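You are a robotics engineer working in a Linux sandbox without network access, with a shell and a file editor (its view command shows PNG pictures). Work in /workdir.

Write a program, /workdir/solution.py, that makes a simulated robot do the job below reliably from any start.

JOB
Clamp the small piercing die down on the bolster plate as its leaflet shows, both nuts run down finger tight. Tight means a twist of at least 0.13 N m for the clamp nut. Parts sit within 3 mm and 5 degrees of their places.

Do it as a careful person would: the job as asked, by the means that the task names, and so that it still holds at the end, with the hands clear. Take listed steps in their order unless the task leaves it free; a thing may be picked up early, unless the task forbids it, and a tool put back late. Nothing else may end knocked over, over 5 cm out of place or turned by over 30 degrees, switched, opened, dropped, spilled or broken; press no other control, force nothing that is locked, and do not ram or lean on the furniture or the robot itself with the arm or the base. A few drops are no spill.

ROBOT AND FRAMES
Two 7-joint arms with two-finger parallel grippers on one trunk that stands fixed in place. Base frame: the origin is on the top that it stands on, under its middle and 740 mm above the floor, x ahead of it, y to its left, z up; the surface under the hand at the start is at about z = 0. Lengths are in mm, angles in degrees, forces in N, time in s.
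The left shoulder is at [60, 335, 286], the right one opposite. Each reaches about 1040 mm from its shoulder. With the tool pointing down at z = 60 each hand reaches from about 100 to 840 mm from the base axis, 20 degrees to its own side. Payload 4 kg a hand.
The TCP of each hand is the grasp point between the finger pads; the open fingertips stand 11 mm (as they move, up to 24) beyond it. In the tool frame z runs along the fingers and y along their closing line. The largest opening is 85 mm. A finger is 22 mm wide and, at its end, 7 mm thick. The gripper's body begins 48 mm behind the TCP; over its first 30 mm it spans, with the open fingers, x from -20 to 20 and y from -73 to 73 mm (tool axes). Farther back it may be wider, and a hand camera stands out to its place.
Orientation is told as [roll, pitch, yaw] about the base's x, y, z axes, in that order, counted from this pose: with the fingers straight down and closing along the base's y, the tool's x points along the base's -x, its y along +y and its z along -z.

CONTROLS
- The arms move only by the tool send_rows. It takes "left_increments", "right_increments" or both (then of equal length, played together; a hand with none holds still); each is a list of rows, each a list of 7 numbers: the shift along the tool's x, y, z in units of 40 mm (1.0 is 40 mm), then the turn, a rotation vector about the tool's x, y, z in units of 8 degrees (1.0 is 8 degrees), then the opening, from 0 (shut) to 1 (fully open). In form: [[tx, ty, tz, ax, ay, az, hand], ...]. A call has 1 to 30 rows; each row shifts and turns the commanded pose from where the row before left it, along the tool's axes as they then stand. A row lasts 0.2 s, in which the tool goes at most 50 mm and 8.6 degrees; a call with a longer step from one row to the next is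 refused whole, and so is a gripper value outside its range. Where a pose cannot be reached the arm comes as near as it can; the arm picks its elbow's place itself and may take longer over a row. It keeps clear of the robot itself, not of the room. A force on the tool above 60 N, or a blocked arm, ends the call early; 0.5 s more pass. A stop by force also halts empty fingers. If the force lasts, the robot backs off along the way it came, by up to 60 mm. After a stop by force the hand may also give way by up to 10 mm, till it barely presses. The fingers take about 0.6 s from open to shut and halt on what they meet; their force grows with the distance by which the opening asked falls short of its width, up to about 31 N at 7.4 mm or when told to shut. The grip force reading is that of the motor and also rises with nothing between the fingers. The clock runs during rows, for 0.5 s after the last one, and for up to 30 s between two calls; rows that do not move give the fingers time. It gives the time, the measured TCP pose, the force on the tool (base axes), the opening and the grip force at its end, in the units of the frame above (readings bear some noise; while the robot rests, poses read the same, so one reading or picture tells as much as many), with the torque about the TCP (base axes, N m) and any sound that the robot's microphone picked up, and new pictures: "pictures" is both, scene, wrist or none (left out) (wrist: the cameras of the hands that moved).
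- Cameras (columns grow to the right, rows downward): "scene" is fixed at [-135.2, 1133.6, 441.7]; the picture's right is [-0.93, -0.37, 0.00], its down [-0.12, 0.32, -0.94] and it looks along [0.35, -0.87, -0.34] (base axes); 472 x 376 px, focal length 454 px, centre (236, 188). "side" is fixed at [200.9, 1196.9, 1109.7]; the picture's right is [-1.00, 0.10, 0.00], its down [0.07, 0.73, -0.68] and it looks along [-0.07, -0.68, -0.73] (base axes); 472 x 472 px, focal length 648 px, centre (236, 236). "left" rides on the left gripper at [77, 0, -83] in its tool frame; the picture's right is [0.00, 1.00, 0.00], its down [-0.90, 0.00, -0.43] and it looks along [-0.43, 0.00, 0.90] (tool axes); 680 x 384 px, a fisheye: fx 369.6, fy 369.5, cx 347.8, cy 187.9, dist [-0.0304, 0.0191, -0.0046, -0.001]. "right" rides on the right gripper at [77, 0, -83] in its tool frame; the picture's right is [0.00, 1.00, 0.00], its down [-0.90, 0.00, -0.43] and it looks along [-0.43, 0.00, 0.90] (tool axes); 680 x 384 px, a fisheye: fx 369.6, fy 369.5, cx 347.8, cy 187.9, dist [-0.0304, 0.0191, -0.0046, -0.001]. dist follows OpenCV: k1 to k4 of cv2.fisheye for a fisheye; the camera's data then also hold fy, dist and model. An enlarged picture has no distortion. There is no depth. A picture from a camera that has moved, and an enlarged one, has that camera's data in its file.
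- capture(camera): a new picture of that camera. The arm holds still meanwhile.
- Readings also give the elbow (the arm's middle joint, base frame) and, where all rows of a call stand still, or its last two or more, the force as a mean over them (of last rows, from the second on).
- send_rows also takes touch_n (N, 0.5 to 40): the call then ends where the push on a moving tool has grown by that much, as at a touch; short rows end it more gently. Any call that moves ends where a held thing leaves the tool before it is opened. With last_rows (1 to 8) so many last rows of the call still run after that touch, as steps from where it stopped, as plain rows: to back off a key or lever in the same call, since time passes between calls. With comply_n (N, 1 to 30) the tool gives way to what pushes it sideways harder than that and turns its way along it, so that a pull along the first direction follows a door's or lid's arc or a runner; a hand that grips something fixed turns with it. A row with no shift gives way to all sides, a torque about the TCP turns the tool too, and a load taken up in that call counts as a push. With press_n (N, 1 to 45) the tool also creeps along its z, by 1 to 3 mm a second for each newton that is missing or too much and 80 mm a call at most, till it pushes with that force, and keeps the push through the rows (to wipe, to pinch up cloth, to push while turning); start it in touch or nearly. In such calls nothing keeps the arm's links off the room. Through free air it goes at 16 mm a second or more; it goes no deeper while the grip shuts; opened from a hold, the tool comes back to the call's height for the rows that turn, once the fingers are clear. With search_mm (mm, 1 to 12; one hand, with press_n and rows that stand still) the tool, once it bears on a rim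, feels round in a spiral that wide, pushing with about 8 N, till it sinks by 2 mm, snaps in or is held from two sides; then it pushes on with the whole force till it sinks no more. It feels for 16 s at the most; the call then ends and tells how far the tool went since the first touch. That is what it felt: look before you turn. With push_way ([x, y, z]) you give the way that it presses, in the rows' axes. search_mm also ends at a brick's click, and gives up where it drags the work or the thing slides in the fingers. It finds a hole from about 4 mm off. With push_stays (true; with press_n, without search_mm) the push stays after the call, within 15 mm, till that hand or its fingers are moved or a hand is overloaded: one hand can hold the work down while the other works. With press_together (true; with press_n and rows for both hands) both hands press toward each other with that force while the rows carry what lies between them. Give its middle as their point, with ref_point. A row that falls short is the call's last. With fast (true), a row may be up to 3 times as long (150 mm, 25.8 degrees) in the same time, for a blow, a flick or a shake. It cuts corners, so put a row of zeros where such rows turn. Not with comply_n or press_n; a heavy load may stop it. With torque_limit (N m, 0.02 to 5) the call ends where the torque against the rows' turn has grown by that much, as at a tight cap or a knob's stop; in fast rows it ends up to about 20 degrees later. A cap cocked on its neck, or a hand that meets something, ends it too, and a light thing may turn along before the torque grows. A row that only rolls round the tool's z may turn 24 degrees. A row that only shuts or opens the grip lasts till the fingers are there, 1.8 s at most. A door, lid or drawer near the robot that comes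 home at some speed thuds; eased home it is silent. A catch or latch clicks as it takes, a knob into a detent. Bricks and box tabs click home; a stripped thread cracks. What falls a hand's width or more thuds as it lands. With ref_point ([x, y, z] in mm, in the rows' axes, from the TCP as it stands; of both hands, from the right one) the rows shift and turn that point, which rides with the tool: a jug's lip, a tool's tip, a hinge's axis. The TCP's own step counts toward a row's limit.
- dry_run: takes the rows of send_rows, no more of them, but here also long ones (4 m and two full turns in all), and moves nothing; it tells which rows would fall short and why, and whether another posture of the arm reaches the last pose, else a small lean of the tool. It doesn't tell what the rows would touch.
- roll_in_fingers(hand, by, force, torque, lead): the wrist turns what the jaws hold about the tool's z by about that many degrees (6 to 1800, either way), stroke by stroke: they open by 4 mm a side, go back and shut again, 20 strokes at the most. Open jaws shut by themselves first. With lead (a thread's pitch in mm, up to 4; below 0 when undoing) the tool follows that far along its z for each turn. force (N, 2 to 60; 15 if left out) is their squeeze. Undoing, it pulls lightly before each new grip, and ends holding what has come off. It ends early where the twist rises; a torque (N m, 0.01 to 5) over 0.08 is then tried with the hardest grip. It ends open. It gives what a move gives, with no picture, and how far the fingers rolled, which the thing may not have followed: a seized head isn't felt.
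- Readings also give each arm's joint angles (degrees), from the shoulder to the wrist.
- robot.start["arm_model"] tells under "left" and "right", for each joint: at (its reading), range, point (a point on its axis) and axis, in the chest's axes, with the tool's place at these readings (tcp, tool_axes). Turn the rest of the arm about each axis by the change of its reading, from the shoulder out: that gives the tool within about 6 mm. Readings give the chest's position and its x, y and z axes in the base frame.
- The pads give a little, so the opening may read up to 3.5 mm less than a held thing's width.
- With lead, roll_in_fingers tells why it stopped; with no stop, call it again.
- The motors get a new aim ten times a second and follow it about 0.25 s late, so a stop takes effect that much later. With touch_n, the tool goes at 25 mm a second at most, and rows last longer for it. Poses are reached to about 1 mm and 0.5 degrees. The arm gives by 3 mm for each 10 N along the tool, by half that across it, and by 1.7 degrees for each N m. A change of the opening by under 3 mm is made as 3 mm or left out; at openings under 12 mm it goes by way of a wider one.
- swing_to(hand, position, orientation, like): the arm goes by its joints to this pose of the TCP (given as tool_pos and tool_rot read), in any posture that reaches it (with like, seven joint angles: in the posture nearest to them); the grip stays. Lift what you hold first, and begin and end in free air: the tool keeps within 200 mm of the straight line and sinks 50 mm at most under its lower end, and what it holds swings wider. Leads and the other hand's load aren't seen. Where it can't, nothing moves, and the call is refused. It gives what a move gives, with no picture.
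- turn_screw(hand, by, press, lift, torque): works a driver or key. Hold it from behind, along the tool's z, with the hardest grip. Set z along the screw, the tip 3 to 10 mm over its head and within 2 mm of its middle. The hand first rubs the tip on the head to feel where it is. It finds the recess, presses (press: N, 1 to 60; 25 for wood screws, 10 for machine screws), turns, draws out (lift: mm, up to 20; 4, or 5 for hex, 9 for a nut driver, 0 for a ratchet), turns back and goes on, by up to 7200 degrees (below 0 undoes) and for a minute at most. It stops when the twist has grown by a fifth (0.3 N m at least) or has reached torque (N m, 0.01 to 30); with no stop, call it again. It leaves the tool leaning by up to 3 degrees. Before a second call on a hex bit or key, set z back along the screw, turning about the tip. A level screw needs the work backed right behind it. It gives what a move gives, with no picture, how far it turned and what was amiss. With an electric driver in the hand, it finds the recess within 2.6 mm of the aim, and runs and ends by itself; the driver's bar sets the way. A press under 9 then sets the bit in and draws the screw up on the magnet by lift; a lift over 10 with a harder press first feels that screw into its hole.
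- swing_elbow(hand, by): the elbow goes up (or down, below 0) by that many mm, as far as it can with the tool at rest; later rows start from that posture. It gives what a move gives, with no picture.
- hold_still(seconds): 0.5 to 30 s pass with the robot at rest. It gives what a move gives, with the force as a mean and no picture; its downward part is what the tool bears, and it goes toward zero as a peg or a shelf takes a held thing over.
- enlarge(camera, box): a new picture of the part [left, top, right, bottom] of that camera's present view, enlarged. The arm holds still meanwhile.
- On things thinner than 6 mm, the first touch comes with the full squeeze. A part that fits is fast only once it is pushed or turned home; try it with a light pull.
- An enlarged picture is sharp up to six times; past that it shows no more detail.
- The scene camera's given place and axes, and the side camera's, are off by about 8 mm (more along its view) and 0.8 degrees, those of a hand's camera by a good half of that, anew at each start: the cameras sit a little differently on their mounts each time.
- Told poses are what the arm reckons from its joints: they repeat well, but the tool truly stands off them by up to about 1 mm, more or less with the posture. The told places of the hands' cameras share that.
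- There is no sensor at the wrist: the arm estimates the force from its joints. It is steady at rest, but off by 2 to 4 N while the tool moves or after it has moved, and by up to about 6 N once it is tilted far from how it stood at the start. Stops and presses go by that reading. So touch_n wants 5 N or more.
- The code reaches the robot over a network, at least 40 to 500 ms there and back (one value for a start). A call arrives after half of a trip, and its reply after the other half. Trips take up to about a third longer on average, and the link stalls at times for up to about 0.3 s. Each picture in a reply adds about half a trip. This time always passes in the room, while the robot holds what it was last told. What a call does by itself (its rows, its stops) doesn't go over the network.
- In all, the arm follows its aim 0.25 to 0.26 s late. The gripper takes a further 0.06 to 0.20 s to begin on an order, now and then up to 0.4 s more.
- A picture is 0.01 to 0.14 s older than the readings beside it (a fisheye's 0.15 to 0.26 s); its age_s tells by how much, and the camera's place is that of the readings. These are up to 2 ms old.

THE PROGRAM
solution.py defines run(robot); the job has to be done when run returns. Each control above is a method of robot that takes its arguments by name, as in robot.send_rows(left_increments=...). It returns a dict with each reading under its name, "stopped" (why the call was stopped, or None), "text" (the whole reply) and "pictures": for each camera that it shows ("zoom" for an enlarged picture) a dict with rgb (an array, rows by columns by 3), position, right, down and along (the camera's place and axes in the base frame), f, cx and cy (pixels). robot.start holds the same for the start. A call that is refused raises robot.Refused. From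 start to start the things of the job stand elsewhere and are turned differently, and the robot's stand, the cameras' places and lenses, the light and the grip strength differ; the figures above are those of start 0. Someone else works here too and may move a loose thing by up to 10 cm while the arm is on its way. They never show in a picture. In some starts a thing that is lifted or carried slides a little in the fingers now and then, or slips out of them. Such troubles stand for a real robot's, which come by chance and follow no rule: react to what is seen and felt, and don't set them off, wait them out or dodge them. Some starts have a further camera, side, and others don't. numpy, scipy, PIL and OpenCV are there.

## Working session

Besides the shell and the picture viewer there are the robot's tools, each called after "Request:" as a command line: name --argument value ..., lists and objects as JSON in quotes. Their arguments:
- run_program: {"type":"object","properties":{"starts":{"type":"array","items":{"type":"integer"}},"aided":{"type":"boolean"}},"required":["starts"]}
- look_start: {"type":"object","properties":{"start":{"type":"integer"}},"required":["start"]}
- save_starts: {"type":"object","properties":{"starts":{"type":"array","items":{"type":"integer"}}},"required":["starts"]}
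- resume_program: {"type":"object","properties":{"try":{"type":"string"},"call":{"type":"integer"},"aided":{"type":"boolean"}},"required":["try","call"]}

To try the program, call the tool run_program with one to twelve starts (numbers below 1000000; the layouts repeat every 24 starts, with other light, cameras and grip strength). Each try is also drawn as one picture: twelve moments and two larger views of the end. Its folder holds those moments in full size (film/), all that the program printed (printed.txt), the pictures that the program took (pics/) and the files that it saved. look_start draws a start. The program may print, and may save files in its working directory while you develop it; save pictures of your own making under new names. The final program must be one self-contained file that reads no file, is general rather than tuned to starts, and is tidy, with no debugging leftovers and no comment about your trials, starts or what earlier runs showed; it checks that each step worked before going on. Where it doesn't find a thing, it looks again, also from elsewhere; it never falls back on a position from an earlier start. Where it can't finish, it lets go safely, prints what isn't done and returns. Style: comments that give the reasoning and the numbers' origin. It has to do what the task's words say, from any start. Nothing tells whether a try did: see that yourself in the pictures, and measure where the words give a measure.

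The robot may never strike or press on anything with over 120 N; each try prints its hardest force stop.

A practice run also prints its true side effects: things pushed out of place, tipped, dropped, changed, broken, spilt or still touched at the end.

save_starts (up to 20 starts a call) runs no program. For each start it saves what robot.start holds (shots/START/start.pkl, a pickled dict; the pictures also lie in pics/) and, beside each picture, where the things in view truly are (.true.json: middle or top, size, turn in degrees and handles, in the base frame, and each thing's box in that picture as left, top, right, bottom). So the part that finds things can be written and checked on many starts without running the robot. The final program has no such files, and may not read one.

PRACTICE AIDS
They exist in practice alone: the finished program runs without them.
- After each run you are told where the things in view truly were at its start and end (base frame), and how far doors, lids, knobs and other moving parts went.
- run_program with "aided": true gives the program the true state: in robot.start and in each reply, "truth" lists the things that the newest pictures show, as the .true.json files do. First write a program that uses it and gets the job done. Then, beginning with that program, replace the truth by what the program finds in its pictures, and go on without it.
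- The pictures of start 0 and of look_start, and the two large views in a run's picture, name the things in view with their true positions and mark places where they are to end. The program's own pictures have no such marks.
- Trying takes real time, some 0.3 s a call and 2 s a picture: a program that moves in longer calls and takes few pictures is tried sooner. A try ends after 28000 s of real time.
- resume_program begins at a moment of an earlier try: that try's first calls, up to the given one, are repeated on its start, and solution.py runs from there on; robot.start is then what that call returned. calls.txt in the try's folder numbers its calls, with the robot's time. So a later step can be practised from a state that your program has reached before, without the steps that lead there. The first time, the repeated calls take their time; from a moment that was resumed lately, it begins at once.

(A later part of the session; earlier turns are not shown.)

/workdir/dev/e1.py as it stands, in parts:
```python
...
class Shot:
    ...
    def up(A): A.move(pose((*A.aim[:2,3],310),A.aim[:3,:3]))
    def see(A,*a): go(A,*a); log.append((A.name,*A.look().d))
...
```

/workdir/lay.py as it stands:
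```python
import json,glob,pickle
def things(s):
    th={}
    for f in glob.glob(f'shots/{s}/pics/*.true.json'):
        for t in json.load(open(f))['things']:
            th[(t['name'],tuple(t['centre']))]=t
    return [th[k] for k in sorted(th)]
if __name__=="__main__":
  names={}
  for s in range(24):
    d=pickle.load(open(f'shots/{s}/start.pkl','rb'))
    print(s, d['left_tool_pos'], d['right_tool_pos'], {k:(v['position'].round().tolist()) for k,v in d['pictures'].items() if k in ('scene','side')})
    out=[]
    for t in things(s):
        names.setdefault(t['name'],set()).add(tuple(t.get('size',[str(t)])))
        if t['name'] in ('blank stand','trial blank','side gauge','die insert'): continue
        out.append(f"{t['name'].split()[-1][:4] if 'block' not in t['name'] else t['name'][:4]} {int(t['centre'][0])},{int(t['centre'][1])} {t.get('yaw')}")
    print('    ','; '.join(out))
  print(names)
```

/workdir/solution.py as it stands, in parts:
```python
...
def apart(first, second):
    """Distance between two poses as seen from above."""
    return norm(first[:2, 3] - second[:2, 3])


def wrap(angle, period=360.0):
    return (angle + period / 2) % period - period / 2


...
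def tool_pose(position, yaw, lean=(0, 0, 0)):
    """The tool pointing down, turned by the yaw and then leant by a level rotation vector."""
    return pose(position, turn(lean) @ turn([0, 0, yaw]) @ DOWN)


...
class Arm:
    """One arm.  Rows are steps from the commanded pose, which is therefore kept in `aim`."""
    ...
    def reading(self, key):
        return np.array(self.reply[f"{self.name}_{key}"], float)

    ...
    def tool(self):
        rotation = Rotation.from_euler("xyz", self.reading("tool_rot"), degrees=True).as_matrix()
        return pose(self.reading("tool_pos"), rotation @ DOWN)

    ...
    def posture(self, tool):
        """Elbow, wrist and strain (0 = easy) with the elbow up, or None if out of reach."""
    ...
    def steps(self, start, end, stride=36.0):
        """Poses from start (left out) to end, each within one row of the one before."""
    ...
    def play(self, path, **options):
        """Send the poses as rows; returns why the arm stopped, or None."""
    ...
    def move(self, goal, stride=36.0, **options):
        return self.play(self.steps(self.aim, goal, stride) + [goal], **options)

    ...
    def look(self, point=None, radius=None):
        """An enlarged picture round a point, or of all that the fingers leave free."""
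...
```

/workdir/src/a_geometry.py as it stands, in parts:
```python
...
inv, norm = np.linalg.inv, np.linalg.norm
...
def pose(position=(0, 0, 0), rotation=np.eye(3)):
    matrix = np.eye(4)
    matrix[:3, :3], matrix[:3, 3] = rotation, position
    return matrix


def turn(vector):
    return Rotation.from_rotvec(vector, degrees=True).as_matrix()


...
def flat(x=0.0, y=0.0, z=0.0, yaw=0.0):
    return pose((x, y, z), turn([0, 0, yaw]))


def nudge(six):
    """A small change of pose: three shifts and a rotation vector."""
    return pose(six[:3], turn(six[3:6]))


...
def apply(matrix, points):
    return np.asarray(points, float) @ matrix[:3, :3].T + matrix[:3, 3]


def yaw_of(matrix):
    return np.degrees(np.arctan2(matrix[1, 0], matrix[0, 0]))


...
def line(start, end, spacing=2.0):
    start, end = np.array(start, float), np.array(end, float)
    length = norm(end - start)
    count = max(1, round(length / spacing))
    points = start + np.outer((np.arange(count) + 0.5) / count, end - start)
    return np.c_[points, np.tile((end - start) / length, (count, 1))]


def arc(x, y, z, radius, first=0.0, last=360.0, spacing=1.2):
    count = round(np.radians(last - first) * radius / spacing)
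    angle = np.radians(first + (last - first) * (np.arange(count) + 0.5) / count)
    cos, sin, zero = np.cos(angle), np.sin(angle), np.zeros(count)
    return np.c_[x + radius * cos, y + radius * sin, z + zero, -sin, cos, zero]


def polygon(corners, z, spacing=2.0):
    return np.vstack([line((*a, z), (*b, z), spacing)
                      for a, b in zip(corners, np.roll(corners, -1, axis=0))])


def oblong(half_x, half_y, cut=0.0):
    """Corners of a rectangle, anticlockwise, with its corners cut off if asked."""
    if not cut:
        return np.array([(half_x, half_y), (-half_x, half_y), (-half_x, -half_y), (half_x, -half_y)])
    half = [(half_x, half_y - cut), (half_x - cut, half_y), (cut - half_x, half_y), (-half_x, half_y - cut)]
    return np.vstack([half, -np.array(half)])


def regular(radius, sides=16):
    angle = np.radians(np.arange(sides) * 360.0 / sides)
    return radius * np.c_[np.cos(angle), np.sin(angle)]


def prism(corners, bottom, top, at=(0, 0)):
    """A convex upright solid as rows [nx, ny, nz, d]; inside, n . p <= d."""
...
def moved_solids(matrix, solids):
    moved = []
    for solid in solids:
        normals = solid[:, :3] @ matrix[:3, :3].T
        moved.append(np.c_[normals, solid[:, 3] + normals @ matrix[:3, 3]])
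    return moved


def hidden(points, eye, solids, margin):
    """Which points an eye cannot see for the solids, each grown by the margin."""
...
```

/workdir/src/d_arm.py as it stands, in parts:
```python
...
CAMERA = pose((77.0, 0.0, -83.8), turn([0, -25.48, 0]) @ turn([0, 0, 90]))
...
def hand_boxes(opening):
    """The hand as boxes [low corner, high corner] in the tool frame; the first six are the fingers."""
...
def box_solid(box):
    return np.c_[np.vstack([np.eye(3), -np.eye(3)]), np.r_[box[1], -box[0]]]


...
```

View /workdir/pics/t.png

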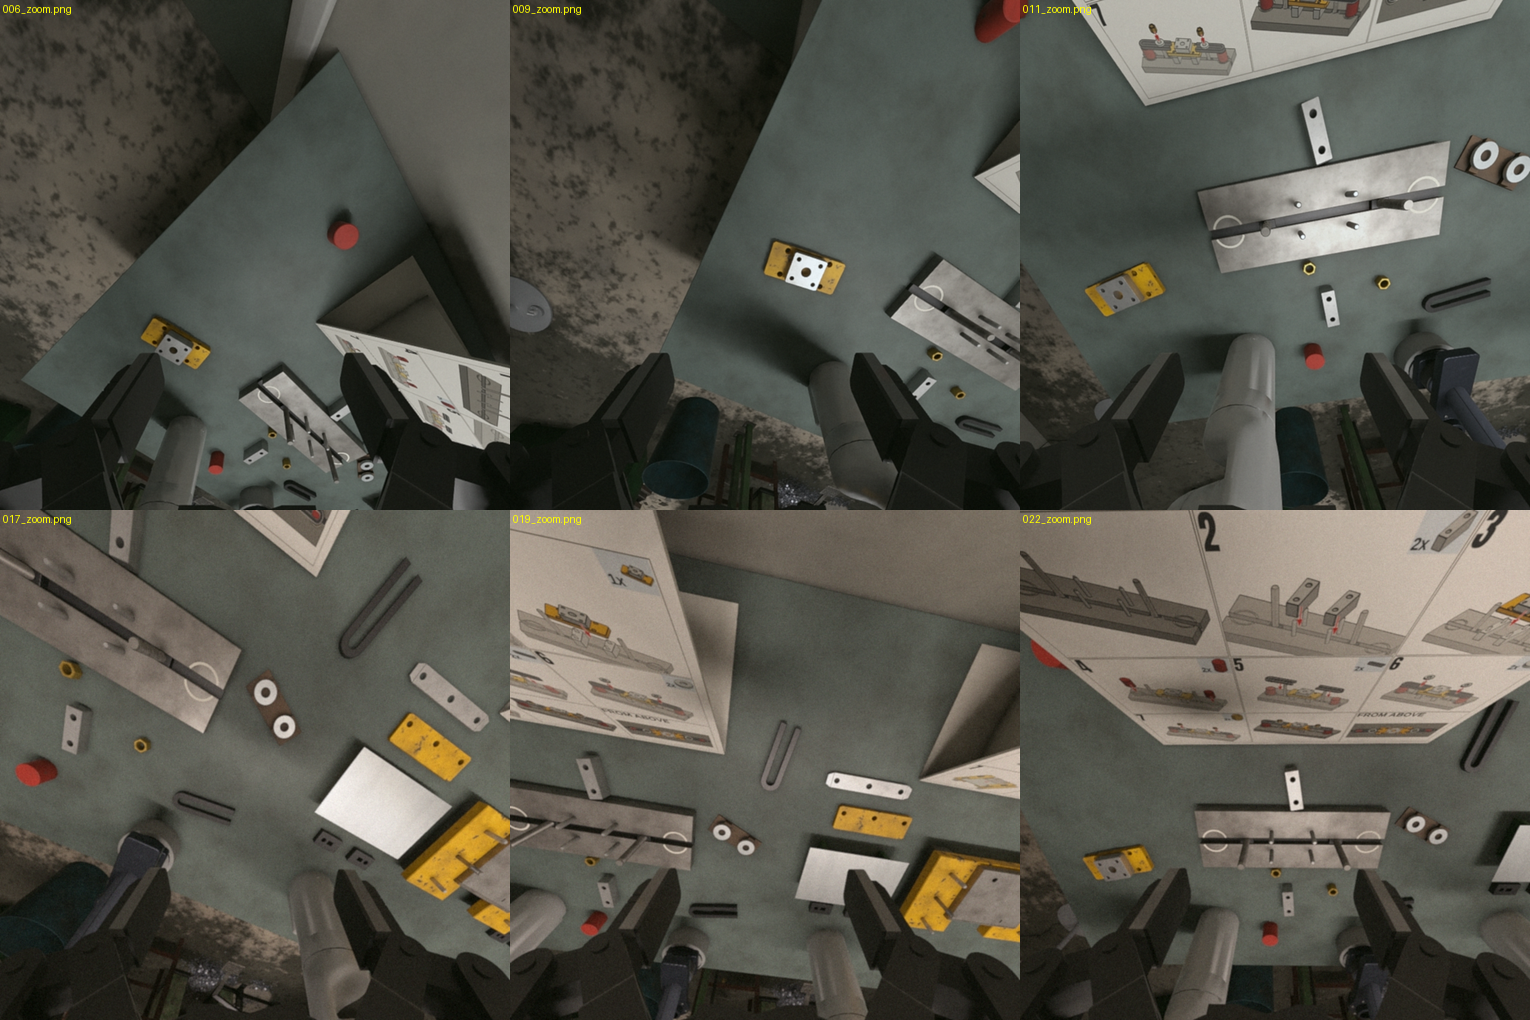

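```bash
cd /workdir; ls src dev runs; cat > src/b_shapes.py <<'EOF'
# ---------------------------------------------------------------- the things

class Shape:
    """A thing in its own frame: origin under its middle, x along it, z up.

    edges   the outlines that show in a picture; those at the height `level` are searched for
    posts   upright cylinders (x, y, radius, bottom, top), whose outline depends on the eye
    solids  convex bodies that hide what lies behind them
    size    length, width and height
    period  the turn after which it looks the same (0: round)
    grips   (direction of closing, width there) for each way to take it
    tip     height of the fingertips over its foot in a grip
    """

    def __init__(self, name, size, period, level, edges, solids, posts=(), grips=(), tip=0.0):
        self.name, self.size, self.period, self.level = name, np.array(size, float), period, level
        self.edges, self.solids, self.posts = np.vstack(edges), solids, posts
        self.grips, self.tip = grips, tip
        self.radius = norm(self.size[:2]) / 2 if period else self.size[0] / 2
        self.height = self.size[2]
        self.middle = np.array([0, 0, self.height / 2])
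        self.box = np.array([[self.middle - self.size / 2, self.middle + self.size / 2]])

    def outline(self, eye):
        """The edges that an eye at this point of the thing's frame can see."""
        edges = [self.edges]
        for x, y, radius, bottom, top in self.posts:
            away = eye[:2] - (x, y)
            spread = np.arccos(min(1.0, radius / norm(away)))
            for angle in np.arctan2(away[1], away[0]) + np.array([spread, -spread]):
                foot = (x + radius * np.cos(angle), y + radius * np.sin(angle))
                edges.append(line((*foot, bottom), (*foot, top)))
        edges = np.vstack(edges)
        return edges[~hidden(edges[:, :3], eye, self.solids, -0.7)]

    def spheres(self, place):
        """Its top edges as spheres of no size, for keeping the hand clear of it."""
        points = apply(place, self.edges[self.edges[:, 2] > self.level - 2][::2, :3])
        return np.c_[points, np.zeros(len(points))]


# All sizes are those of the real parts.  Their edges are chamfered by about half
# a millimetre, so the outlines of top faces lie that much inside the full size.
SIGNS = [(a, b) for a in (1, -1) for b in (1, -1)]
PLATE_TOP, DOWEL_TOP, STUD_TOP = 24.0, 62.0, 101.0
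DOWEL_X, DOWEL_Y, STUD_X, RING_X = 36.0, 20.0, 82.0, 140.0
PITCH = 1.75                           # M12 studs

BOLSTER = Shape(
    "bolster plate", (340, 120, PLATE_TOP), 180, PLATE_TOP,
    edges=[polygon(oblong(169.3, 26.15) + (0, side * 33.15), PLATE_TOP, 4.0) for side in (1, -1)]
    + [arc(a * RING_X, 0, PLATE_TOP, radius, 90 * b - 62, 90 * b + 62, 2.5)
       for a, b in SIGNS for radius in (20.4, 23.55)]
    + [arc(a * DOWEL_X, b * DOWEL_Y, DOWEL_TOP, 2.3) for a, b in SIGNS]
    + [arc(a * STUD_X, 0, STUD_TOP, 4.95) for a in (1, -1)],
    solids=[prism(regular(4), PLATE_TOP, DOWEL_TOP - 3, (a * DOWEL_X, b * DOWEL_Y)) for a, b in SIGNS]
    + [prism(regular(6), PLATE_TOP, STUD_TOP - 1, (a * STUD_X, 0)) for a in (1, -1)],
    posts=[(a * DOWEL_X, b * DOWEL_Y, 3.95, PLATE_TOP + 4, DOWEL_TOP - 6) for a, b in SIGNS]
    + [(a * STUD_X, 0, 5.9, PLATE_TOP + 4, STUD_TOP - 3) for a in (1, -1)])

RISER = Shape(
    "riser block", (68, 22, 26), 180, 26,
    edges=[polygon(oblong(33.5, 10.5), 26)] + [arc(x, 0, 26, 4.95) for x in (20, -20)],
    solids=[prism(oblong(34, 11), 0, 26)],
    grips=[(90, 22), (270, 22), (0, 68), (180, 68)], tip=8)

DIE = Shape(
    "piercing die", (124, 56, 29), 180, 12,
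    edges=[polygon(oblong(61.7, 27.6, 3), 12), polygon(oblong(26.5, 24.5, 2), 29), arc(0, 0, 29, 8.2)]
    + [arc(a * DOWEL_X, b * DOWEL_Y, 12, 4.8) for a, b in SIGNS]
    + [arc(a * 18, b * 16, 29, 3.85) for a, b in SIGNS],
    solids=[prism(oblong(62, 28), 0, 12), prism(oblong(27, 25), 0, 29)],
    grips=[(90, 50), (270, 50), (0, 54), (180, 54)], tip=14)      # by the block, over the shoe

HEEL = Shape(
    "heel block", (36, 36, 38), 0, 37,
    edges=[arc(0, 0, 37, 17.9), arc(0, 0, 1, 17.9)],
    solids=[prism(regular(18, 24), 0, 37)], posts=[(0, 0, 17.95, 3, 35)],
    grips=[(angle, 36) for angle in range(0, 360, 15)], tip=14)

STRAP = Shape(
    "hairpin strap", (110, 34, 12), 360, 12,                      # its bend is at +x
    edges=[arc(38, 0, 12, radius, -90, 90, 2.0) for radius in (16.4, 7.6)]
    + [line((-54.6, side * y, 12), (38, side * y, 12)) for side in (1, -1) for y in (16.4, 7.6)]
    + [line((-54.6, side * 7.6, 12), (-54.6, side * 16.4, 12), 1.0) for side in (1, -1)],
    solids=[prism(oblong(50, 5), 0, 12, (-5, y)) for y in (12, -12)] + [prism(oblong(4, 9), 0, 12, (50, 0))],
    grips=[(90, 34), (270, 34)], tip=2)

WASHER = Shape(
    "clamp washer", (32, 32, 6), 0, 6,
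    edges=[arc(0, 0, 5.8, 15.7), arc(0, 0, 5.8, 6.85, spacing=0.8)],
    solids=[prism(regular(16, 24), 0, 6)],
    grips=[(angle, 32) for angle in range(0, 360, 15)], tip=1)    # the strap must pass under the tips

NUT = Shape(
    "clamp nut", (22, 19, 18), 60, 18,                            # a corner is at +x
    edges=[polygon(regular(10.3, 6), 18, 1.2), arc(0, 0, 18, 7.4, spacing=0.8)],
    solids=[prism(regular(10.97, 6), 0, 17.4)],
    grips=[(angle, 19) for angle in range(30, 360, 60)], tip=4)

# The washers lie on a ribbed rest; the leaflet is a board that leans back from its foot.
REST_TOP = 12.0
LEAFLET_WIDTH, LEAFLET_DEPTH, LEAFLET_HEIGHT = 420.0, 193.0, 265.0


EOF
cat > src/c_vision.py <<'EOF'
# ---------------------------------------------------------------- seeing

class Shot:
    """An enlarged picture (a plain pinhole view) and where the hand stood for it."""

    def __init__(self, picture, tool, mount, fingers):
        self.rgb = picture["rgb"].astype(np.float32)
        self.smooth = cv2.GaussianBlur(self.rgb, (0, 0), 0.9)
        self.focal = picture["f"]
        self.centre = np.array([picture["cx"], picture["cy"]]) - 0.5    # counted from pixel middles
        self.tool, self.mount = tool, mount
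        self.screens = moved_solids(tool, fingers)      # whatever is known to block the view

    @property
    def camera(self):
        return self.tool @ self.mount

    def pixels(self, seen):
        """Pixels of points given in the camera's frame."""
        return self.centre + self.focal * seen[..., :2] / np.maximum(seen[..., 2:], 1.0)

    def inside(self, pixels, border):
        return ((pixels > border) & (pixels < np.array(self.rgb.shape[1::-1]) - 1 - border)).all(axis=-1)

    def grain(self, point):
        """Millimetres to a pixel at a point."""
        return max(apply(inv(self.camera), point)[2], 60.0) / self.focal

    def plan_view(self, level, low, high, step):
        """The picture laid out on a level plane (rows along y), and where that is valid."""
        x, y = np.meshgrid(np.arange(low[0], high[0], step), np.arange(low[1], high[1], step))
        points = np.dstack([x, y, np.full(x.shape, level)])
        pixels = self.pixels(apply(inv(self.camera), points)).astype(np.float32)
        blur = max(0.6, 0.45 * step / self.grain(points[len(x) // 2, x.shape[1] // 2]))
        view = cv2.remap(cv2.GaussianBlur(self.rgb, (0, 0), blur), pixels, None, cv2.INTER_LINEAR)
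        some = points[::4, ::4]
        free = ~hidden(some.reshape(-1, 3), self.camera[:3, 3], self.screens, 1.5).reshape(some.shape[:2])
        free = np.kron(free, np.ones((4, 4), bool))[:len(x), :x.shape[1]]
        return view, free & self.inside(pixels, 2) & (norm(points - self.camera[:3, 3], axis=2) < 620)

    def colour(self, points):
        """Median colour at some points, as logarithms."""
        pixels = self.pixels(apply(inv(self.camera), points)).astype(np.float32)
        return np.log(np.median(cv2.remap(self.smooth, pixels[None], None, cv2.INTER_LINEAR)[0], axis=0) + 4)

    def edges_across(self, pixels, normals, reach):
        """Along each normal: the offset in pixels of the best edge within reach, and its strength."""
        offsets = np.arange(-reach - 1, reach + 1.01, 0.5)
        tangents = normals[:, ::-1] * [1, -1]
        across = pixels[:, None] + normals[:, None] * offsets[:, None]
        profile = np.mean([cv2.remap(self.smooth, (across + k * tangents[:, None]).astype(np.float32),
                                     None, cv2.INTER_CUBIC) for k in (-2, 0, 2)], axis=0)
        # Steps are weighed against the brightness, so that edges in shadow count too.
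        slope = norm(profile[:, 2:] - profile[:, :-2], axis=2) / np.sqrt(profile[:, 1:-1].mean(axis=2) + 30)
        before, middle, after = slope[:, :-2], slope[:, 1:-1], slope[:, 2:]
        peaks = middle * ((middle > before) & (middle >= after))
        offsets = offsets[2:-2]
        best = np.arange(len(peaks)), np.argmax(peaks * np.exp(-(offsets / reach) ** 2), axis=1)
        bend = np.minimum(before[best] - 2 * middle[best] + after[best], -1e-6)
        return offsets[best[1]] + np.clip(0.25 * (before[best] - after[best]) / bend, -0.5, 0.5), peaks[best]


def edge_field(view, valid):
    """Edge directions as doubled angles: unit length at clear edges of either sign, else short.

    Steel shows dark or bright as the glare falls, so only directions can be relied on.
    """
    image = np.log(view + 12)
    dx, dy = (cv2.Sobel(image, cv2.CV_32F, *order) / 8 for order in ((1, 0), (0, 1)))
    field = np.dstack([(dx * dx - dy * dy).sum(axis=2), 2 * (dx * dy).sum(axis=2)])
    power = norm(field, axis=2)
    valid = cv2.erode(valid.astype(np.uint8), np.ones((3, 3))) > 0
    floor = max(6 * np.median(power[valid]), 4e-4) if valid.any() else 1.0     # well over the grain
    return (field * (valid / (power + floor))[..., None]).astype(np.float32)


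def search(shot, shape, low, high, step, floor=0.0, count=4):
    """The best places of an upright shape with its middle between two corners: [(score, pose)]."""
    pad = int(shape.radius / step) + 3
    low, high = np.array(low, float), np.array(high, float)
    field = edge_field(*shot.plan_view(floor + shape.level, low - pad * step, high + pad * step, step))
    edges = shape.edges[abs(shape.edges[:, 2] - shape.level) < 0.5]
    # Each turn tried moves the far end by at most two grid steps from the one before.
    turns = np.linspace(0, shape.period, int(np.radians(shape.period) * shape.radius / (2 * step)) + 1, False)
    scores = []
    for yaw in turns:
        points, tangents = apply(flat(yaw=yaw), edges[:, :3]), apply(flat(yaw=yaw), edges[:, 3:])
        doubled = 2 * np.arctan2(tangents[:, 0], -tangents[:, 1])
        template = np.zeros((2 * pad + 1, 2 * pad + 1, 2), np.float32)
        cells = np.round(points[:, :2] / step).astype(int) + pad
        np.add.at(template, (cells[:, 1], cells[:, 0]), np.c_[np.cos(doubled), np.sin(doubled)] / len(edges))
        score = cv2.matchTemplate(field, template, cv2.TM_CCORR)
        if not scores:
            scores = [score, np.zeros_like(score)]
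        scores[1][score > scores[0]] = yaw
        scores[0] = np.maximum(scores[0], score)
    (score, yaws), found = scores, []
    for _ in range(count):
        row, column = np.unravel_index(np.argmax(score), score.shape)
        found.append((float(score[row, column]), flat(*(low + step * np.array([column, row])), floor,
                                                      yaws[row, column])))
        cv2.circle(score, (int(column), int(row)), int(0.45 * shape.size[1] / step) + 1, -1.0, -1)
    return found


def align(shots, shape, arrange, spread, reaches):
    """Fit a shape's outline to the edges in some shots.

    arrange(x, shot) gives the poses of thing and camera for the unknowns x, which start
    at zero and are expected within `spread`.  Edges are sought within each of the
    `reaches` (mm) in turn.  Returns x and the share of the outline that found an edge.
    """
    spread = np.array(spread, float)
    x = np.zeros(len(spread))

    def project(x, shot, points):
        thing, camera = arrange(x, shot)
        return shot.pixels(apply(inv(camera) @ thing, points))

    for reach in reaches:
        slopes, misses, scales, tried = [], [], [], 0
        for shot in shots:
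            thing, camera = arrange(x, shot)
            edges = shape.outline(apply(inv(thing), camera[:3, 3]))
            grain = shot.grain(apply(thing, shape.middle))
            span = float(np.ceil(max(2.0, reach / grain)))
            edges = edges[shot.inside(project(x, shot, edges[:, :3]), span + 4)
                          & ~hidden(apply(thing, edges[:, :3]), camera[:3, 3], shot.screens, 0.6)]
            if not len(edges):
                continue
            pixels = project(x, shot, edges[:, :3])
            normals = (project(x, shot, edges[:, :3] + 0.1 * edges[:, 3:]) - pixels)[:, ::-1] * [1, -1]
            normals /= norm(normals, axis=1)[:, None] + 1e-9
            offset, strength = shot.edges_across(pixels, normals, span)
            clear = strength > 0.2
            slope = [((project(x + 0.01 * unit, shot, edges[:, :3]) - pixels) * normals).sum(axis=1) * 100
                     for unit in np.eye(len(x))]
            # An edge is good to half a pixel or half its chamfer, whichever is more.
            noise = max(0.5, 0.25 / grain)
            slopes.append(np.transpose(slope)[clear] / noise)
            misses.append(offset[clear] / noise)
            scales.append(np.full(clear.sum(), max(1.0, span / noise / 3)))
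            tried += len(edges)
        if tried < 12:
            return x, 0.0
        slopes, misses, scales = np.vstack(slopes), np.concatenate(misses), np.concatenate(scales)
        change = np.zeros(len(x))
        for _ in range(6):
            # Outliers fade out, and neighbours err alike, so about eight points count as one.
            weight = 1 / (1 + ((misses - slopes @ change) / scales) ** 2) ** 2 / (8 * scales ** 2)
            change = np.linalg.solve(slopes.T * weight @ slopes + np.diag(spread ** -2.0),
                                     slopes.T * weight @ misses - x / spread ** 2)
        x = x + change
    return x, float((abs(misses - slopes @ change) < 1.8).sum() / tried)


def refine(shots, shape, guess, spread, reaches=(3, 2, 1.2, 0.8)):
    """The pose of a thing near a guess, and the share of its outline that was seen there."""
    middle = pose(shape.middle)
    x, share = align(shots, shape, lambda x, shot: (guess @ middle @ nudge(x) @ inv(middle), shot.camera),
                     spread, reaches)
    return guess @ middle @ nudge(x) @ inv(middle), share


ON_TABLE = (3, 3, 0.01, 0.01, 0.01, 4)      # spread of a pose that is known to stand level
EOF
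cat > dev/load.py <<'EOF'
import pickle,glob,json,time,sys
for f in sorted(glob.glob('/workdir/src/[a-e]_*.py')): exec(compile(open(f).read(),f,'exec'))
np.set_printoptions(precision=2,suppress=True,linewidth=200)
def overlay(shot,shape,place,im=None,col=(0,255,0),r=1):
    if im is None: im=shot.rgb.astype(np.uint8).copy()
    e=shape.outline(apply(inv(place),shot.camera[:3,3])); P=apply(place,e[:,:3]); P=P[~hidden(P,shot.camera[:3,3],shot.screens,.6)]
    for u,v in shot.pixels(apply(inv(shot.camera),P)):
        if abs(u)<3000 and abs(v)<3000: cv2.circle(im,(int(round(u)),int(round(v))),r,col,-1)
    return im
EOF
cat > dev/t.py <<'EOF'
exec(open('dev/load.py').read())
import lay
log,_=pickle.load(open('runs/010_start2/log.pkl','rb'))
fing=[box_solid(b) for b in hand_boxes(85)[:6]]
shots=[Shot(p,t,CAMERA,fing) for n,p,t in log]
print([s.focal for s in shots])
tr=lay.things(2)
for shape,floor,step in [(BOLSTER,0,3),(RISER,0,1.5),(DIE,0,2),(HEEL,0,1.5),(STRAP,0,1.5),(WASHER,12,1.5),(NUT,0,1)]:
    t0=time.time(); print(shape.name)
    for s in shots:
        out=[]
        for sc,p in search(s,shape,(0,-260),(660,700),step,floor):
            q,sh=refine([s],shape,p,ON_TABLE)
            ok=any(t['name']==shape.name and norm(q[:2,3]-t['centre'][:2])<15 for t in tr)
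            out.append(f"{'*' if ok else ' '}{sc:.2f}/{sh:.2f}({q[0,3]:.0f},{q[1,3]:.0f},{yaw_of(q):.0f})")
        print('   ',' '.join(out))
    print('   ',round(time.time()-t0,1),'s')
EOF
PYTHONPATH=. python3 dev/t.py
```

```text
dev:
base.py
e1.py
geo.py
geo_b.py
geo_p.py
mont.py
t.py
tri.py

runs:
002_start1
004_start0
005_start0
006_start0
007_start0
008_start0
009_start0
010_start2

src:
a_geometry.py
d_arm.pyTraceback (most recent call last):
  File "/workdir/dev/t.py", line 1, in <module>
    exec(open('dev/load.py').read())
    ~~~~^^^^^^^^^^^^^^^^^^^^^^^^^^^^
  File "<string>", line 2, in <module>
  File "/workdir/src/a_geometry.py", line 7, in <module>
    import cv2
ModuleNotFoundError: No module named 'cv2'
```

```bash
cd /workdir; echo "PYTHONPATH=$PYTHONPATH"; sed -i '1a sys.path.insert(0,"/workdir")' dev/load.py; python3 dev/t.py
```

```text
[312.1, 312.1, 312.1, 312.1, 312.1, 312.1]
bolster plate
     0.36/0.64(295,168,90)  0.26/0.24(293,358,90)  0.23/0.28(294,286,90)  0.23/0.22(491,678,0)
     0.42/0.73(298,168,90)  0.37/0.35(297,317,91)  0.31/0.50(298,244,90)  0.21/0.57(298,113,90)
     0.77/0.56(299,171,90)  0.48/0.28(299,228,90)  0.45/0.24(300,108,90)  0.42/0.25(301,48,91)
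     0.54/0.79(293,167,90)  0.44/0.24(291,76,89)  0.33/0.52(294,230,90)  0.29/0.39(292,17,89)
     0.53/0.75(294,168,90)  0.36/0.38(360,165,89)  0.32/0.39(294,103,90)  0.30/0.31(360,107,90)
     0.68/0.82(291,170,89)  0.44/0.41(358,167,90)  0.43/0.45(292,242,89)  0.37/0.41(290,90,89)
    8.3 s
riser block
     0.47/0.59(336,351,2)  0.47/0.49(262,518,103)  0.46/0.53(323,349,6)  0.46/0.53(240,520,101)
     0.48/0.45(281,191,90)  0.47/0.47(326,348,5)  0.46/0.49(223,221,79)  0.46/0.52(247,519,101)
    *0.95/0.50(140,171,5) *0.94/0.54(400,169,9)  0.52/0.55(223,560,13)  0.50/0.54(135,-26,100)
    *0.94/0.69(140,168,5)  0.54/0.39(451,-247,90)  0.50/0.39(133,-55,99)  0.49/0.46(130,-41,99)
    *0.89/0.64(391,166,9)  0.59/0.40(461,-247,90)  0.51/0.43(466,-123,170)  0.47/0.54(481,44,90)
    *0.94/0.46(388,167,10) *0.90/0.76(138,171,4)  0.53/0.41(483,61,90)  0.52/0.58(483,28,90)
    9.0 s
piercing die
    *0.61/0.60(229,516,103)  0.54/0.46(322,268,90)  0.46/0.44(252,268,90)  0.42/0.44(322,236,91)
    *0.67/0.52(233,515,103)  0.56/0.50(263,267,90)  0.54/0.50(333,267,90)  0.46/0.48(264,232,90)
    *0.78/0.52(233,519,102)  0.57/0.36(263,284,90)  0.55/0.40(334,51,90)  0.51/0.33(263,51,90)
     0.55/0.43(259,61,90)  0.53/0.46(327,61,90)  0.45/0.36(327,145,90)  0.44/0.46(259,194,90)
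     0.54/0.43(319,63,90)  0.42/0.41(319,120,90)  0.41/0.41(319,89,89)  0.41/0.34(320,149,90)
     0.56/0.43(319,282,90)  0.54/0.38(318,54,90)  0.48/0.41(250,193,90)  0.48/0.36(250,137,89)
    7.7 s
heel block
    *0.96/0.97(585,491,-0)  0.51/0.43(68,683,0)  0.51/0.29(273,485,-0)  0.49/0.39(245,479,-0)
     0.52/0.45(220,562,-0)  0.48/0.44(243,511,-0)  0.47/0.37(564,504,0)  0.47/0.37(239,530,-0)
    *0.94/0.97(42,210,-0)  0.75/0.49(336,-40,0)  0.57/0.20(72,220,0)  0.57/0.41(257,462,0)
    *0.91/0.92(43,207,0)  0.86/0.49(305,-101,0)  0.70/0.71(329,-55,0)  0.64/0.36(67,186,0)
     0.82/0.50(314,-98,-0)  0.77/0.44(340,-57,-0)  0.47/0.45(148,-25,0)  0.40/0.54(445,-122,0)
     0.83/0.51(311,-89,0)  0.83/0.39(333,-44,0) *0.81/0.94(39,211,0)  0.56/0.37(80,211,-0)
    1.0 s
hairpin strap
     0.48/0.41(257,513,-85)  0.47/0.47(252,535,108)  0.47/0.60(294,337,-180)  0.47/0.51(296,295,90)
     0.55/0.62(289,181,-90)  0.55/0.33(310,186,-94)  0.53/0.57(289,201,90)  0.52/0.35(311,201,86)
    *0.83/0.61(126,-55,99) *0.66/0.57(123,-39,99)  0.64/0.55(128,-72,-80) *0.53/0.73(109,-58,99)
    *0.84/0.52(124,-51,99) *0.82/0.97(474,-133,170)  0.61/0.49(127,-68,-81)  0.58/0.75(458,-131,170)
    *0.84/0.78(115,-52,99) *0.80/0.98(472,-131,170) *0.72/0.75(127,-61,-81)  0.64/0.80(481,63,90)
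    *0.82/0.88(473,-124,170) *0.63/0.78(484,-135,-10)  0.60/0.73(457,-121,170)  0.60/0.44(480,3,-90)
    27.0 s
clamp washer
     0.40/0.62(264,477,0)  0.39/0.27(569,687,0)  0.36/0.43(237,470,0)  0.35/0.65(242,577,-0)
     0.53/0.26(221,214,-0)  0.46/0.57(222,194,0)  0.40/0.49(259,476,-0)  0.40/0.37(416,690,-0)
    *0.98/0.60(334,-57,-0) *0.82/0.76(309,-105,-0)  0.64/0.46(221,198,-0)  0.59/0.38(172,78,-0)
    *0.98/0.65(327,-55,-0) *0.98/0.60(302,-102,-0)  0.62/0.40(168,73,0)  0.57/0.48(217,192,-0)
    *0.97/0.76(326,-53,-0) *0.97/0.76(301,-101,-0)  0.55/0.45(454,-229,0)  0.49/0.52(218,192,-0)
    *0.97/0.57(323,-55,-0) *0.96/0.60(297,-104,-0)  0.54/0.46(214,195,0)  0.49/0.29(407,172,0)
    0.7 s
clamp nut
     0.50/0.59(427,679,38)  0.50/0.38(242,497,37)  0.47/0.51(251,343,30)  0.45/0.37(260,490,0)
     0.89/0.52(231,513,37) *0.84/0.65(217,195,37) *0.66/0.46(223,211,52)  0.51/0.45(216,488,23)
    *0.93/0.51(217,198,45) *0.90/0.61(172,76,23)  0.83/0.58(230,530,0)  0.68/0.38(203,563,-0)
    *0.85/0.42(168,75,22) *0.84/0.38(214,195,45)  0.65/0.21(300,-102,30)  0.64/0.19(325,-55,30)
    *0.71/0.71(218,193,37)  0.70/0.28(303,-100,30)  0.69/0.27(328,-52,30)  0.52/0.56(605,187,53)
     0.79/0.46(222,522,30) *0.72/0.72(215,197,45)  0.72/0.28(300,-101,0)  0.71/0.24(321,-56,30)
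    3.4 s
```

```bash
cd /workdir; cat > dev/t.py <<'EOF'
exec(open('dev/load.py').read())
log,_=pickle.load(open('runs/010_start2/log.pkl','rb'))
fing=[box_solid(b) for b in hand_boxes(85)[:6]]
shots=[Shot(p,t,CAMERA,fing) for n,p,t in log]
ims=[]
for shape,floor,i,c in [(RISER,0,2,(140,171)),(RISER,0,5,(388,167)),(WASHER,12,3,(327,-55)),(NUT,0,3,(168,75)),(STRAP,0,3,(124,-51))]:
    s=shots[i]; sc,p=search(s,shape,np.array(c)-10,np.array(c)+10,1.5,floor)[0]
    q,sh=refine([s],shape,p,ON_TABLE); print(shape.name,sc,sh,p[:3,3],q[:3,3],yaw_of(p),yaw_of(q))
    u,v=s.pixels(apply(inv(s.camera),apply(q,shape.middle))); k=8 if shape!=STRAP else 4; h=160//k
    x0,y0=int(u)-h,int(v)-h
    im=cv2.resize(s.rgb[y0:y0+2*h,x0:x0+2*h].astype(np.uint8),None,fx=k,fy=k,interpolation=cv2.INTER_CUBIC)
    for a,b in s.pixels(apply(inv(s.camera)@q,shape.edges[:,:3])): cv2.circle(im,(int((a-x0+.5)*k),int((b-y0+.5)*k)),1,(0,255,0),-1)
    ims.append(im)
cv2.imwrite('pics/t.png',np.hstack(ims)[...,::-1])
EOF
python3 dev/t.py
```

```text
riser block 0.9633228182792664 0.5214285714285715 [142. 170.   0.] [143.11 169.75  -0.  ] 4.736842155456543 4.591136374788179
riser block 0.9328732490539551 0.45714285714285713 [388.5 167.5   0. ] [387.57 166.75   0.  ] 9.473684310913088 10.263514603738608
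clamp washer 0.9212640523910522 0.6544117647058824 [327.5 -54.5  12. ] [326.77 -54.54  12.  ] 0.0 -0.0006195719833339385
clamp nut 0.8241835832595825 0.4017857142857143 [167.   75.5   0. ] [167.49  75.01  -0.  ] 19.999999999999996 19.968468488928995
hairpin strap 0.8103792071342468 0.5208333333333334 [123.  -53.5   0. ] [124.01 -51.1   -0.  ] 98.18181610107422 98.76453939683121
```

View /workdir/pics/t.png

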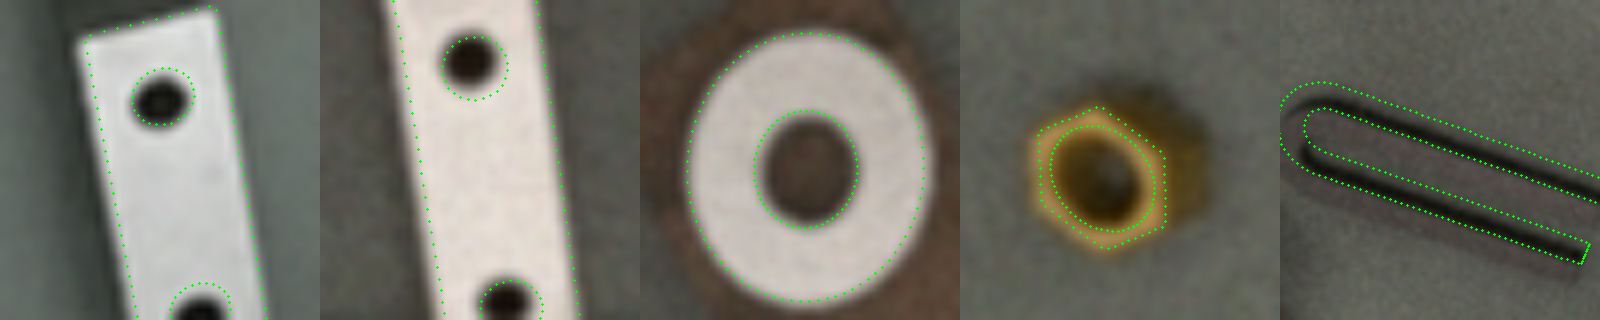

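```bash
cd /workdir
python3 - <<'EOF'
s=open('/workdir/src/c_vision.py').read()
s=s.replace('''class Shot:
''','''# Brightness, red against green and yellow against blue.  The bench is green and the
# steel is not, so the second finds edges where both are equally bright.
OPPONENTS = np.array([[0.58, 1.75, 0.5], [0.58, -1.75, 0.5], [0.58, 0.0, -1.0]], np.float32)


class Shot:
''')
s=s.replace('''        self.smooth = cv2.GaussianBlur(self.rgb, (0, 0), 0.9)
''','''        # The lens blurs light, not pixel values: only in linear light is an edge where it is steepest.
        self.light = cv2.GaussianBlur((self.rgb / 255) ** 2.2, (0, 0), 1.0) @ OPPONENTS
''')
old=s[s.index('    def colour(self'):s.index('    def edges_across')]
s=s.replace(old,'''    def hues(self, points):
        """The colour at each point that is in view: "red", "yellow" or "grey"."""
        pixels = self.pixels(apply(inv(self.camera), points))
        pixels = pixels[self.inside(pixels, 0) & ~hidden(points, self.camera[:3, 3], self.screens, 0)]
        red, green, blue = np.log(self.rgb[tuple(np.round(pixels[:, ::-1]).astype(int).T)] + 6).T
        # Red paint has over twice as much red as green, brass and yellow paint twice as
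        # much green as blue; no colour cast comes near half of that.
        return np.where(red - green > 0.6, "red", np.where(green - blue > 0.4, "yellow", "grey"))

''')
old=s[s.index('        profile = np.mean(['):s.index('        bend = np.minimum')]
s=s.replace(old,'''        profile = np.mean([cv2.remap(self.light, (across + k * tangents[:, None]).astype(np.float32),
                                     None, cv2.INTER_CUBIC) for k in (-2, 0, 2)], axis=0)
        slope = norm(profile[:, 2:] - profile[:, :-2], axis=2)
        before, middle, after = slope[:, :-2], slope[:, 1:-1], slope[:, 2:]
        # Steps are weighed against the brightness, so that edges in shadow count too.
        peaks = middle * ((middle > before) & (middle >= after)) / (abs(profile[:, 2:-2, 0]) + 0.01) ** 0.75
        offsets = offsets[2:-2]
        best = np.arange(len(peaks)), np.argmax(peaks * np.exp(-(offsets / reach) ** 2), axis=1)
''')
s=s.replace("after[best], -1e-6)","after[best], -1e-9)")
s=s.replace("image = np.log(view + 12)","image = np.log(view + 12) @ OPPONENTS")
s=s.replace("clear = strength > 0.2","clear = strength > 0.03")
old=s[s.index('    scores = []\n'):s.index('    for _ in range(count):')]
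s=s.replace(old,'''    score = np.full(np.array(field.shape[:2]) - 2 * pad, -1.0, np.float32)
    yaws, found = np.zeros_like(score), []
    for yaw in turns:
        points, tangents = apply(flat(yaw=yaw), edges[:, :3]), apply(flat(yaw=yaw), edges[:, 3:])
        doubled = 2 * np.arctan2(tangents[:, 0], -tangents[:, 1])
        template = np.zeros((2 * pad + 1, 2 * pad + 1, 2), np.float32)
        cells = np.round(points[:, :2] / step).astype(int) + pad
        np.add.at(template, (cells[:, 1], cells[:, 0]), np.c_[np.cos(doubled), np.sin(doubled)] / len(edges))
        match = cv2.matchTemplate(field, template, cv2.TM_CCORR)
        yaws[match > score] = yaw
        score = np.maximum(score, match)
''')
s+='''

def right_colour(shot, shape, place):
    """Whether a thing there has the shape's colour, and a coloured one ends where it should."""
    own = shot.hues(apply(place, shape.paint))
    if not len(own) or (own == shape.hue).mean() < 0.6:
        return False
    around = shot.hues(apply(place, arc(0, 0, shape.level, 1.6 * shape.radius + 6, spacing=6)[:, :3]))
    return shape.hue == "grey" or (around == shape.hue).sum() < 0.4 * len(around)


def find_leaflet(shots):
    """The middle of the leaflet's foot, x pointing behind it: a white strip that ends at dark bench."""
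    step, pad = 3.0, np.array([24, 90])
    low, high = np.array([400.0, 0.0]), np.array([620.0, 420.0])
    views = [shot.plan_view(2.0, low - pad * step, high + pad * step, step) for shot in shots]
    white = sum(valid * np.clip(np.log(view.min(axis=2) / 60 + 0.01), 0, 0.8) for view, valid in views)
    white = (white / np.maximum(sum(valid for _, valid in views), 1)).astype(np.float32)
    grid = np.dstack(np.meshgrid(*(step * np.arange(-n, n + 1) for n in pad), 0))
    best = (-np.inf, None)
    for yaw in np.arange(-14, 14.1, 1.0):
        x, y, _ = np.moveaxis(abs(apply(flat(yaw=-yaw), grid) * [1, 1, 0] + [100, 0, 0]), 2, 0)
        behind, before, within = abs(x - 106) < 5, abs(x - 94) < 5, y < LEAFLET_WIDTH / 2
        template = (behind & within) * 1.0 - (before & within) - (behind & ~within & (y < 250))
        _, score, _, cell = cv2.minMaxLoc(cv2.matchTemplate(
            white, (template / (behind & within).sum()).astype(np.float32), cv2.TM_CCORR))
        best = max(best, (score, flat(*(low + step * np.array(cell)), 0, yaw)), key=lambda pair: pair[0])
    return best


'''
open('/workdir/src/c_vision.py','w').write(s)

s=open('/workdir/src/b_shapes.py').read()
s=s.replace('''    grips   (direction of closing, width there) for each way to take it
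''','''    hue     the colour of its top, and `paint`, some points that have that colour
    grips   (direction of closing, width there) for each way to take it
''')
s=s.replace('''edges, solids, posts=(), grips=(), tip=0.0):''','''edges, solids, paint, hue="grey",
                 posts=(), grips=(), tip=0.0):''')
s=s.replace('''        self.grips, self.tip = grips, tip
''','''        self.hue, self.paint, self.grips, self.tip = hue, paint[:, :3], grips, tip
''')
s=s.replace('''    posts=[(a * DOWEL_X''','''    paint=polygon(oblong(100, 45), PLATE_TOP, 20),
    posts=[(a * DOWEL_X''')
s=s.replace('''    solids=[prism(oblong(34, 11), 0, 26)],
''','''    solids=[prism(oblong(34, 11), 0, 26)], paint=polygon(oblong(30, 7.5), 26, 5),
''')
s=s.replace('''prism(oblong(27, 25), 0, 29)],
''','''prism(oblong(27, 25), 0, 29)],
    hue="yellow", paint=np.vstack([arc(x, 0, 12, 8, spacing=4) for x in (50, -50)]),
''')
s=s.replace('''posts=[(0, 0, 17.95, 3, 35)],
''','''posts=[(0, 0, 17.95, 3, 35)],
    hue="red", paint=arc(0, 0, 38, 12, spacing=4),
''')
s=s.replace('''    edges=[arc(38, 0, 12, radius, -90, 90, 2.0) for radius in (16.4, 7.6)]
    + [line((-54.6, side * y, 12), (38, side * y, 12)) for side in (1, -1) for y in (16.4, 7.6)]
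''','''    edges=[edge for z, radius in ((12, 16.4), (12, 7.6), (0.5, 17), (0.5, 7))
           for edge in (arc(38, 0, z, radius, -90, 90, 2.0), line((-54.6, radius, z), (38, radius, z)),
                        line((-54.6, -radius, z), (38, -radius, z)))]
''')
s=s.replace('''    solids=[prism(oblong(50, 5), 0, 12, (-5, y)) for y in (12, -12)] + [prism(oblong(4, 9), 0, 12, (50, 0))],
''','''    solids=[prism(oblong(49, 5), -1, 12, (-6, y)) for y in (12, -12)]
    + [prism(regular(5, 8), -1, 12, at) for at in arc(38, 0, 0, 12, -90, 90, 4)[:, :2]],
    paint=polygon(oblong(45, 12), 12, 10),
''')
s=s.replace('''    solids=[prism(regular(16, 24), 0, 6)],
''','''    solids=[prism(regular(16, 24), 0, 6)], paint=arc(0, 0, 6, 11, spacing=4),
''')
s=s.replace('''    solids=[prism(regular(10.97, 6), 0, 17.4)],
    grips=[(angle, 19) for angle in range(30, 360, 60)], tip=4)
''','''    solids=[prism(regular(10.97, 6), 0, 17.4)], hue="yellow", paint=arc(0, 0, 18, 8.3, spacing=3),
    # Across the flats, or somewhat askew where there is no room for that.
    grips=[(angle, 21.94 * np.cos(np.radians(wrap(angle, 60)))) for angle in range(0, 360, 10) if angle % 60],
    tip=4)

# The sheet of the job next door overhangs its stand at the height of the hand's knuckles.
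BLANK = Shape(
    "trial blank", (185, 120, 41), 180, 41,
    edges=[polygon(oblong(92.5, 60), 41, 4.0)], solids=[prism(oblong(92.5, 60), 0, 41)],
    paint=polygon(oblong(70, 40), 41, 20))
''')
open('/workdir/src/b_shapes.py','w').write(s)
EOF
cat > src/e_bench.py <<'EOF'
# ---------------------------------------------------------------- the bench

# Where parts may lie: the bench top, short of the wall and of the next job.
BENCH_LOW, BENCH_HIGH = np.array([-40.0, -300.0]), np.array([680.0, 740.0])
# Hand places (x, y, yaw) from which every spot of that is seen from two sides.
SURVEY = {"left": [(420, 520, -130), (190, 560, -120), (280, 240, -190)],
          "right": [(230, -30, -150), (420, -70, -170), (340, 170, -110)]}
OVER_ALL = 305.0                       # TCP height at which the fingertips clear the leaflet
PARK = {"left": tool_pose((150, 670, OVER_ALL), -105), "right": tool_pose((290, -540, OVER_ALL), -150)}
PARTS = {RISER: 2, DIE: 1, HEEL: 2, STRAP: 2, WASHER: 2, NUT: 2}
# Grid of the search in a wide view, and the least score that a true find has there.
WIDE_SEARCH = {RISER: (1.5, 0.6), DIE: (2.0, 0.45), HEEL: (1.5, 0.55), STRAP: (2.0, 0.5),
               WASHER: (1.5, 0.65), NUT: (1.0, 0.55), BOLSTER: (3.0, 0.3), BLANK: (3.0, 0.5)}


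class Thing:
    """A shape at a pose."""

    def __init__(self, shape, place):
        self.shape, self.place = shape, place

    def covers(self, point, margin=0.0):
        return (abs(apply(inv(self.place), point)[:2]) < self.shape.size[:2] / 2 + margin).all()


def sightings(shots, shape, floor=0.0):
    """Where a shape shows in wide views, the best supported place first: [(support, pose)]."""
    step, least = WIDE_SEARCH[shape]
    finds = []
    for shot in shots:
        middle = shot.tool[:2, 3]
        low, high = np.maximum(middle - 330, BENCH_LOW - 60), np.minimum(middle + 330, BENCH_HIGH)
        finds += [(score, place) for score, place in search(shot, shape, low, high, step, floor, 5)
                  if score > least and right_colour(shot, shape, place)]
    finds.sort(key=lambda find: -find[0])
    places = []
    for score, place in finds:
        if all(apart(place, other) > max(16, 0.8 * shape.size[1]) for _, other in places):
            # A print or a reflection does not lie at the same spot in a second view.
            again = [other_score for other_score, other in finds if apart(place, other) < 12]
            places.append((score + 0.3 * sum(again[1:2]), place))
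    return sorted(places, key=lambda find: -find[0])


EOF
cat > dev/build.sh <<'EOF'
#!/bin/bash
cd /workdir; cat src/[a-z]_*.py "$@" > solution.py
EOF
chmod +x dev/build.sh; sed -i 's/\[a-e\]_/[a-z]_/' dev/load.py
cat > dev/e1.py <<'EOF'
import pickle
def run(robot):
    L,R=Arm(robot,'left'),Arm(robot,'right'); log=[]
    def go(A,g):
        path=A.steps(A.aim,g); st=A.play(path+[g]*2)
        bad=sum(A.posture(p) is None for p in path)
        if st or bad: print(A.name,g[:3,3],bad,st,A.reading('joint angles'))
    for A in (L,R): A.move(pose((*A.aim[:2,3],OVER_ALL),A.aim[:3,:3]))
    go(R,PARK['right'])
    for A in (L,R):
        for x,y,yaw in SURVEY[A.name]:
            go(A,tool_pose((x,y,OVER_ALL),yaw)); s=A.look()
            log.append((A.name,dict(rgb=s.rgb.astype(np.uint8),f=s.focal,cx=s.centre[0]+.5,cy=s.centre[1]+.5),s.tool))
        if A is L: go(L,tool_pose((330,480,OVER_ALL),-140)); go(L,PARK['left'])
    pickle.dump((log,None),open('log.pkl','wb'))
EOF
dev/build.sh dev/e1.py; python3 -c "exec(open('solution.py').read())"
```

```text
(no output)
```

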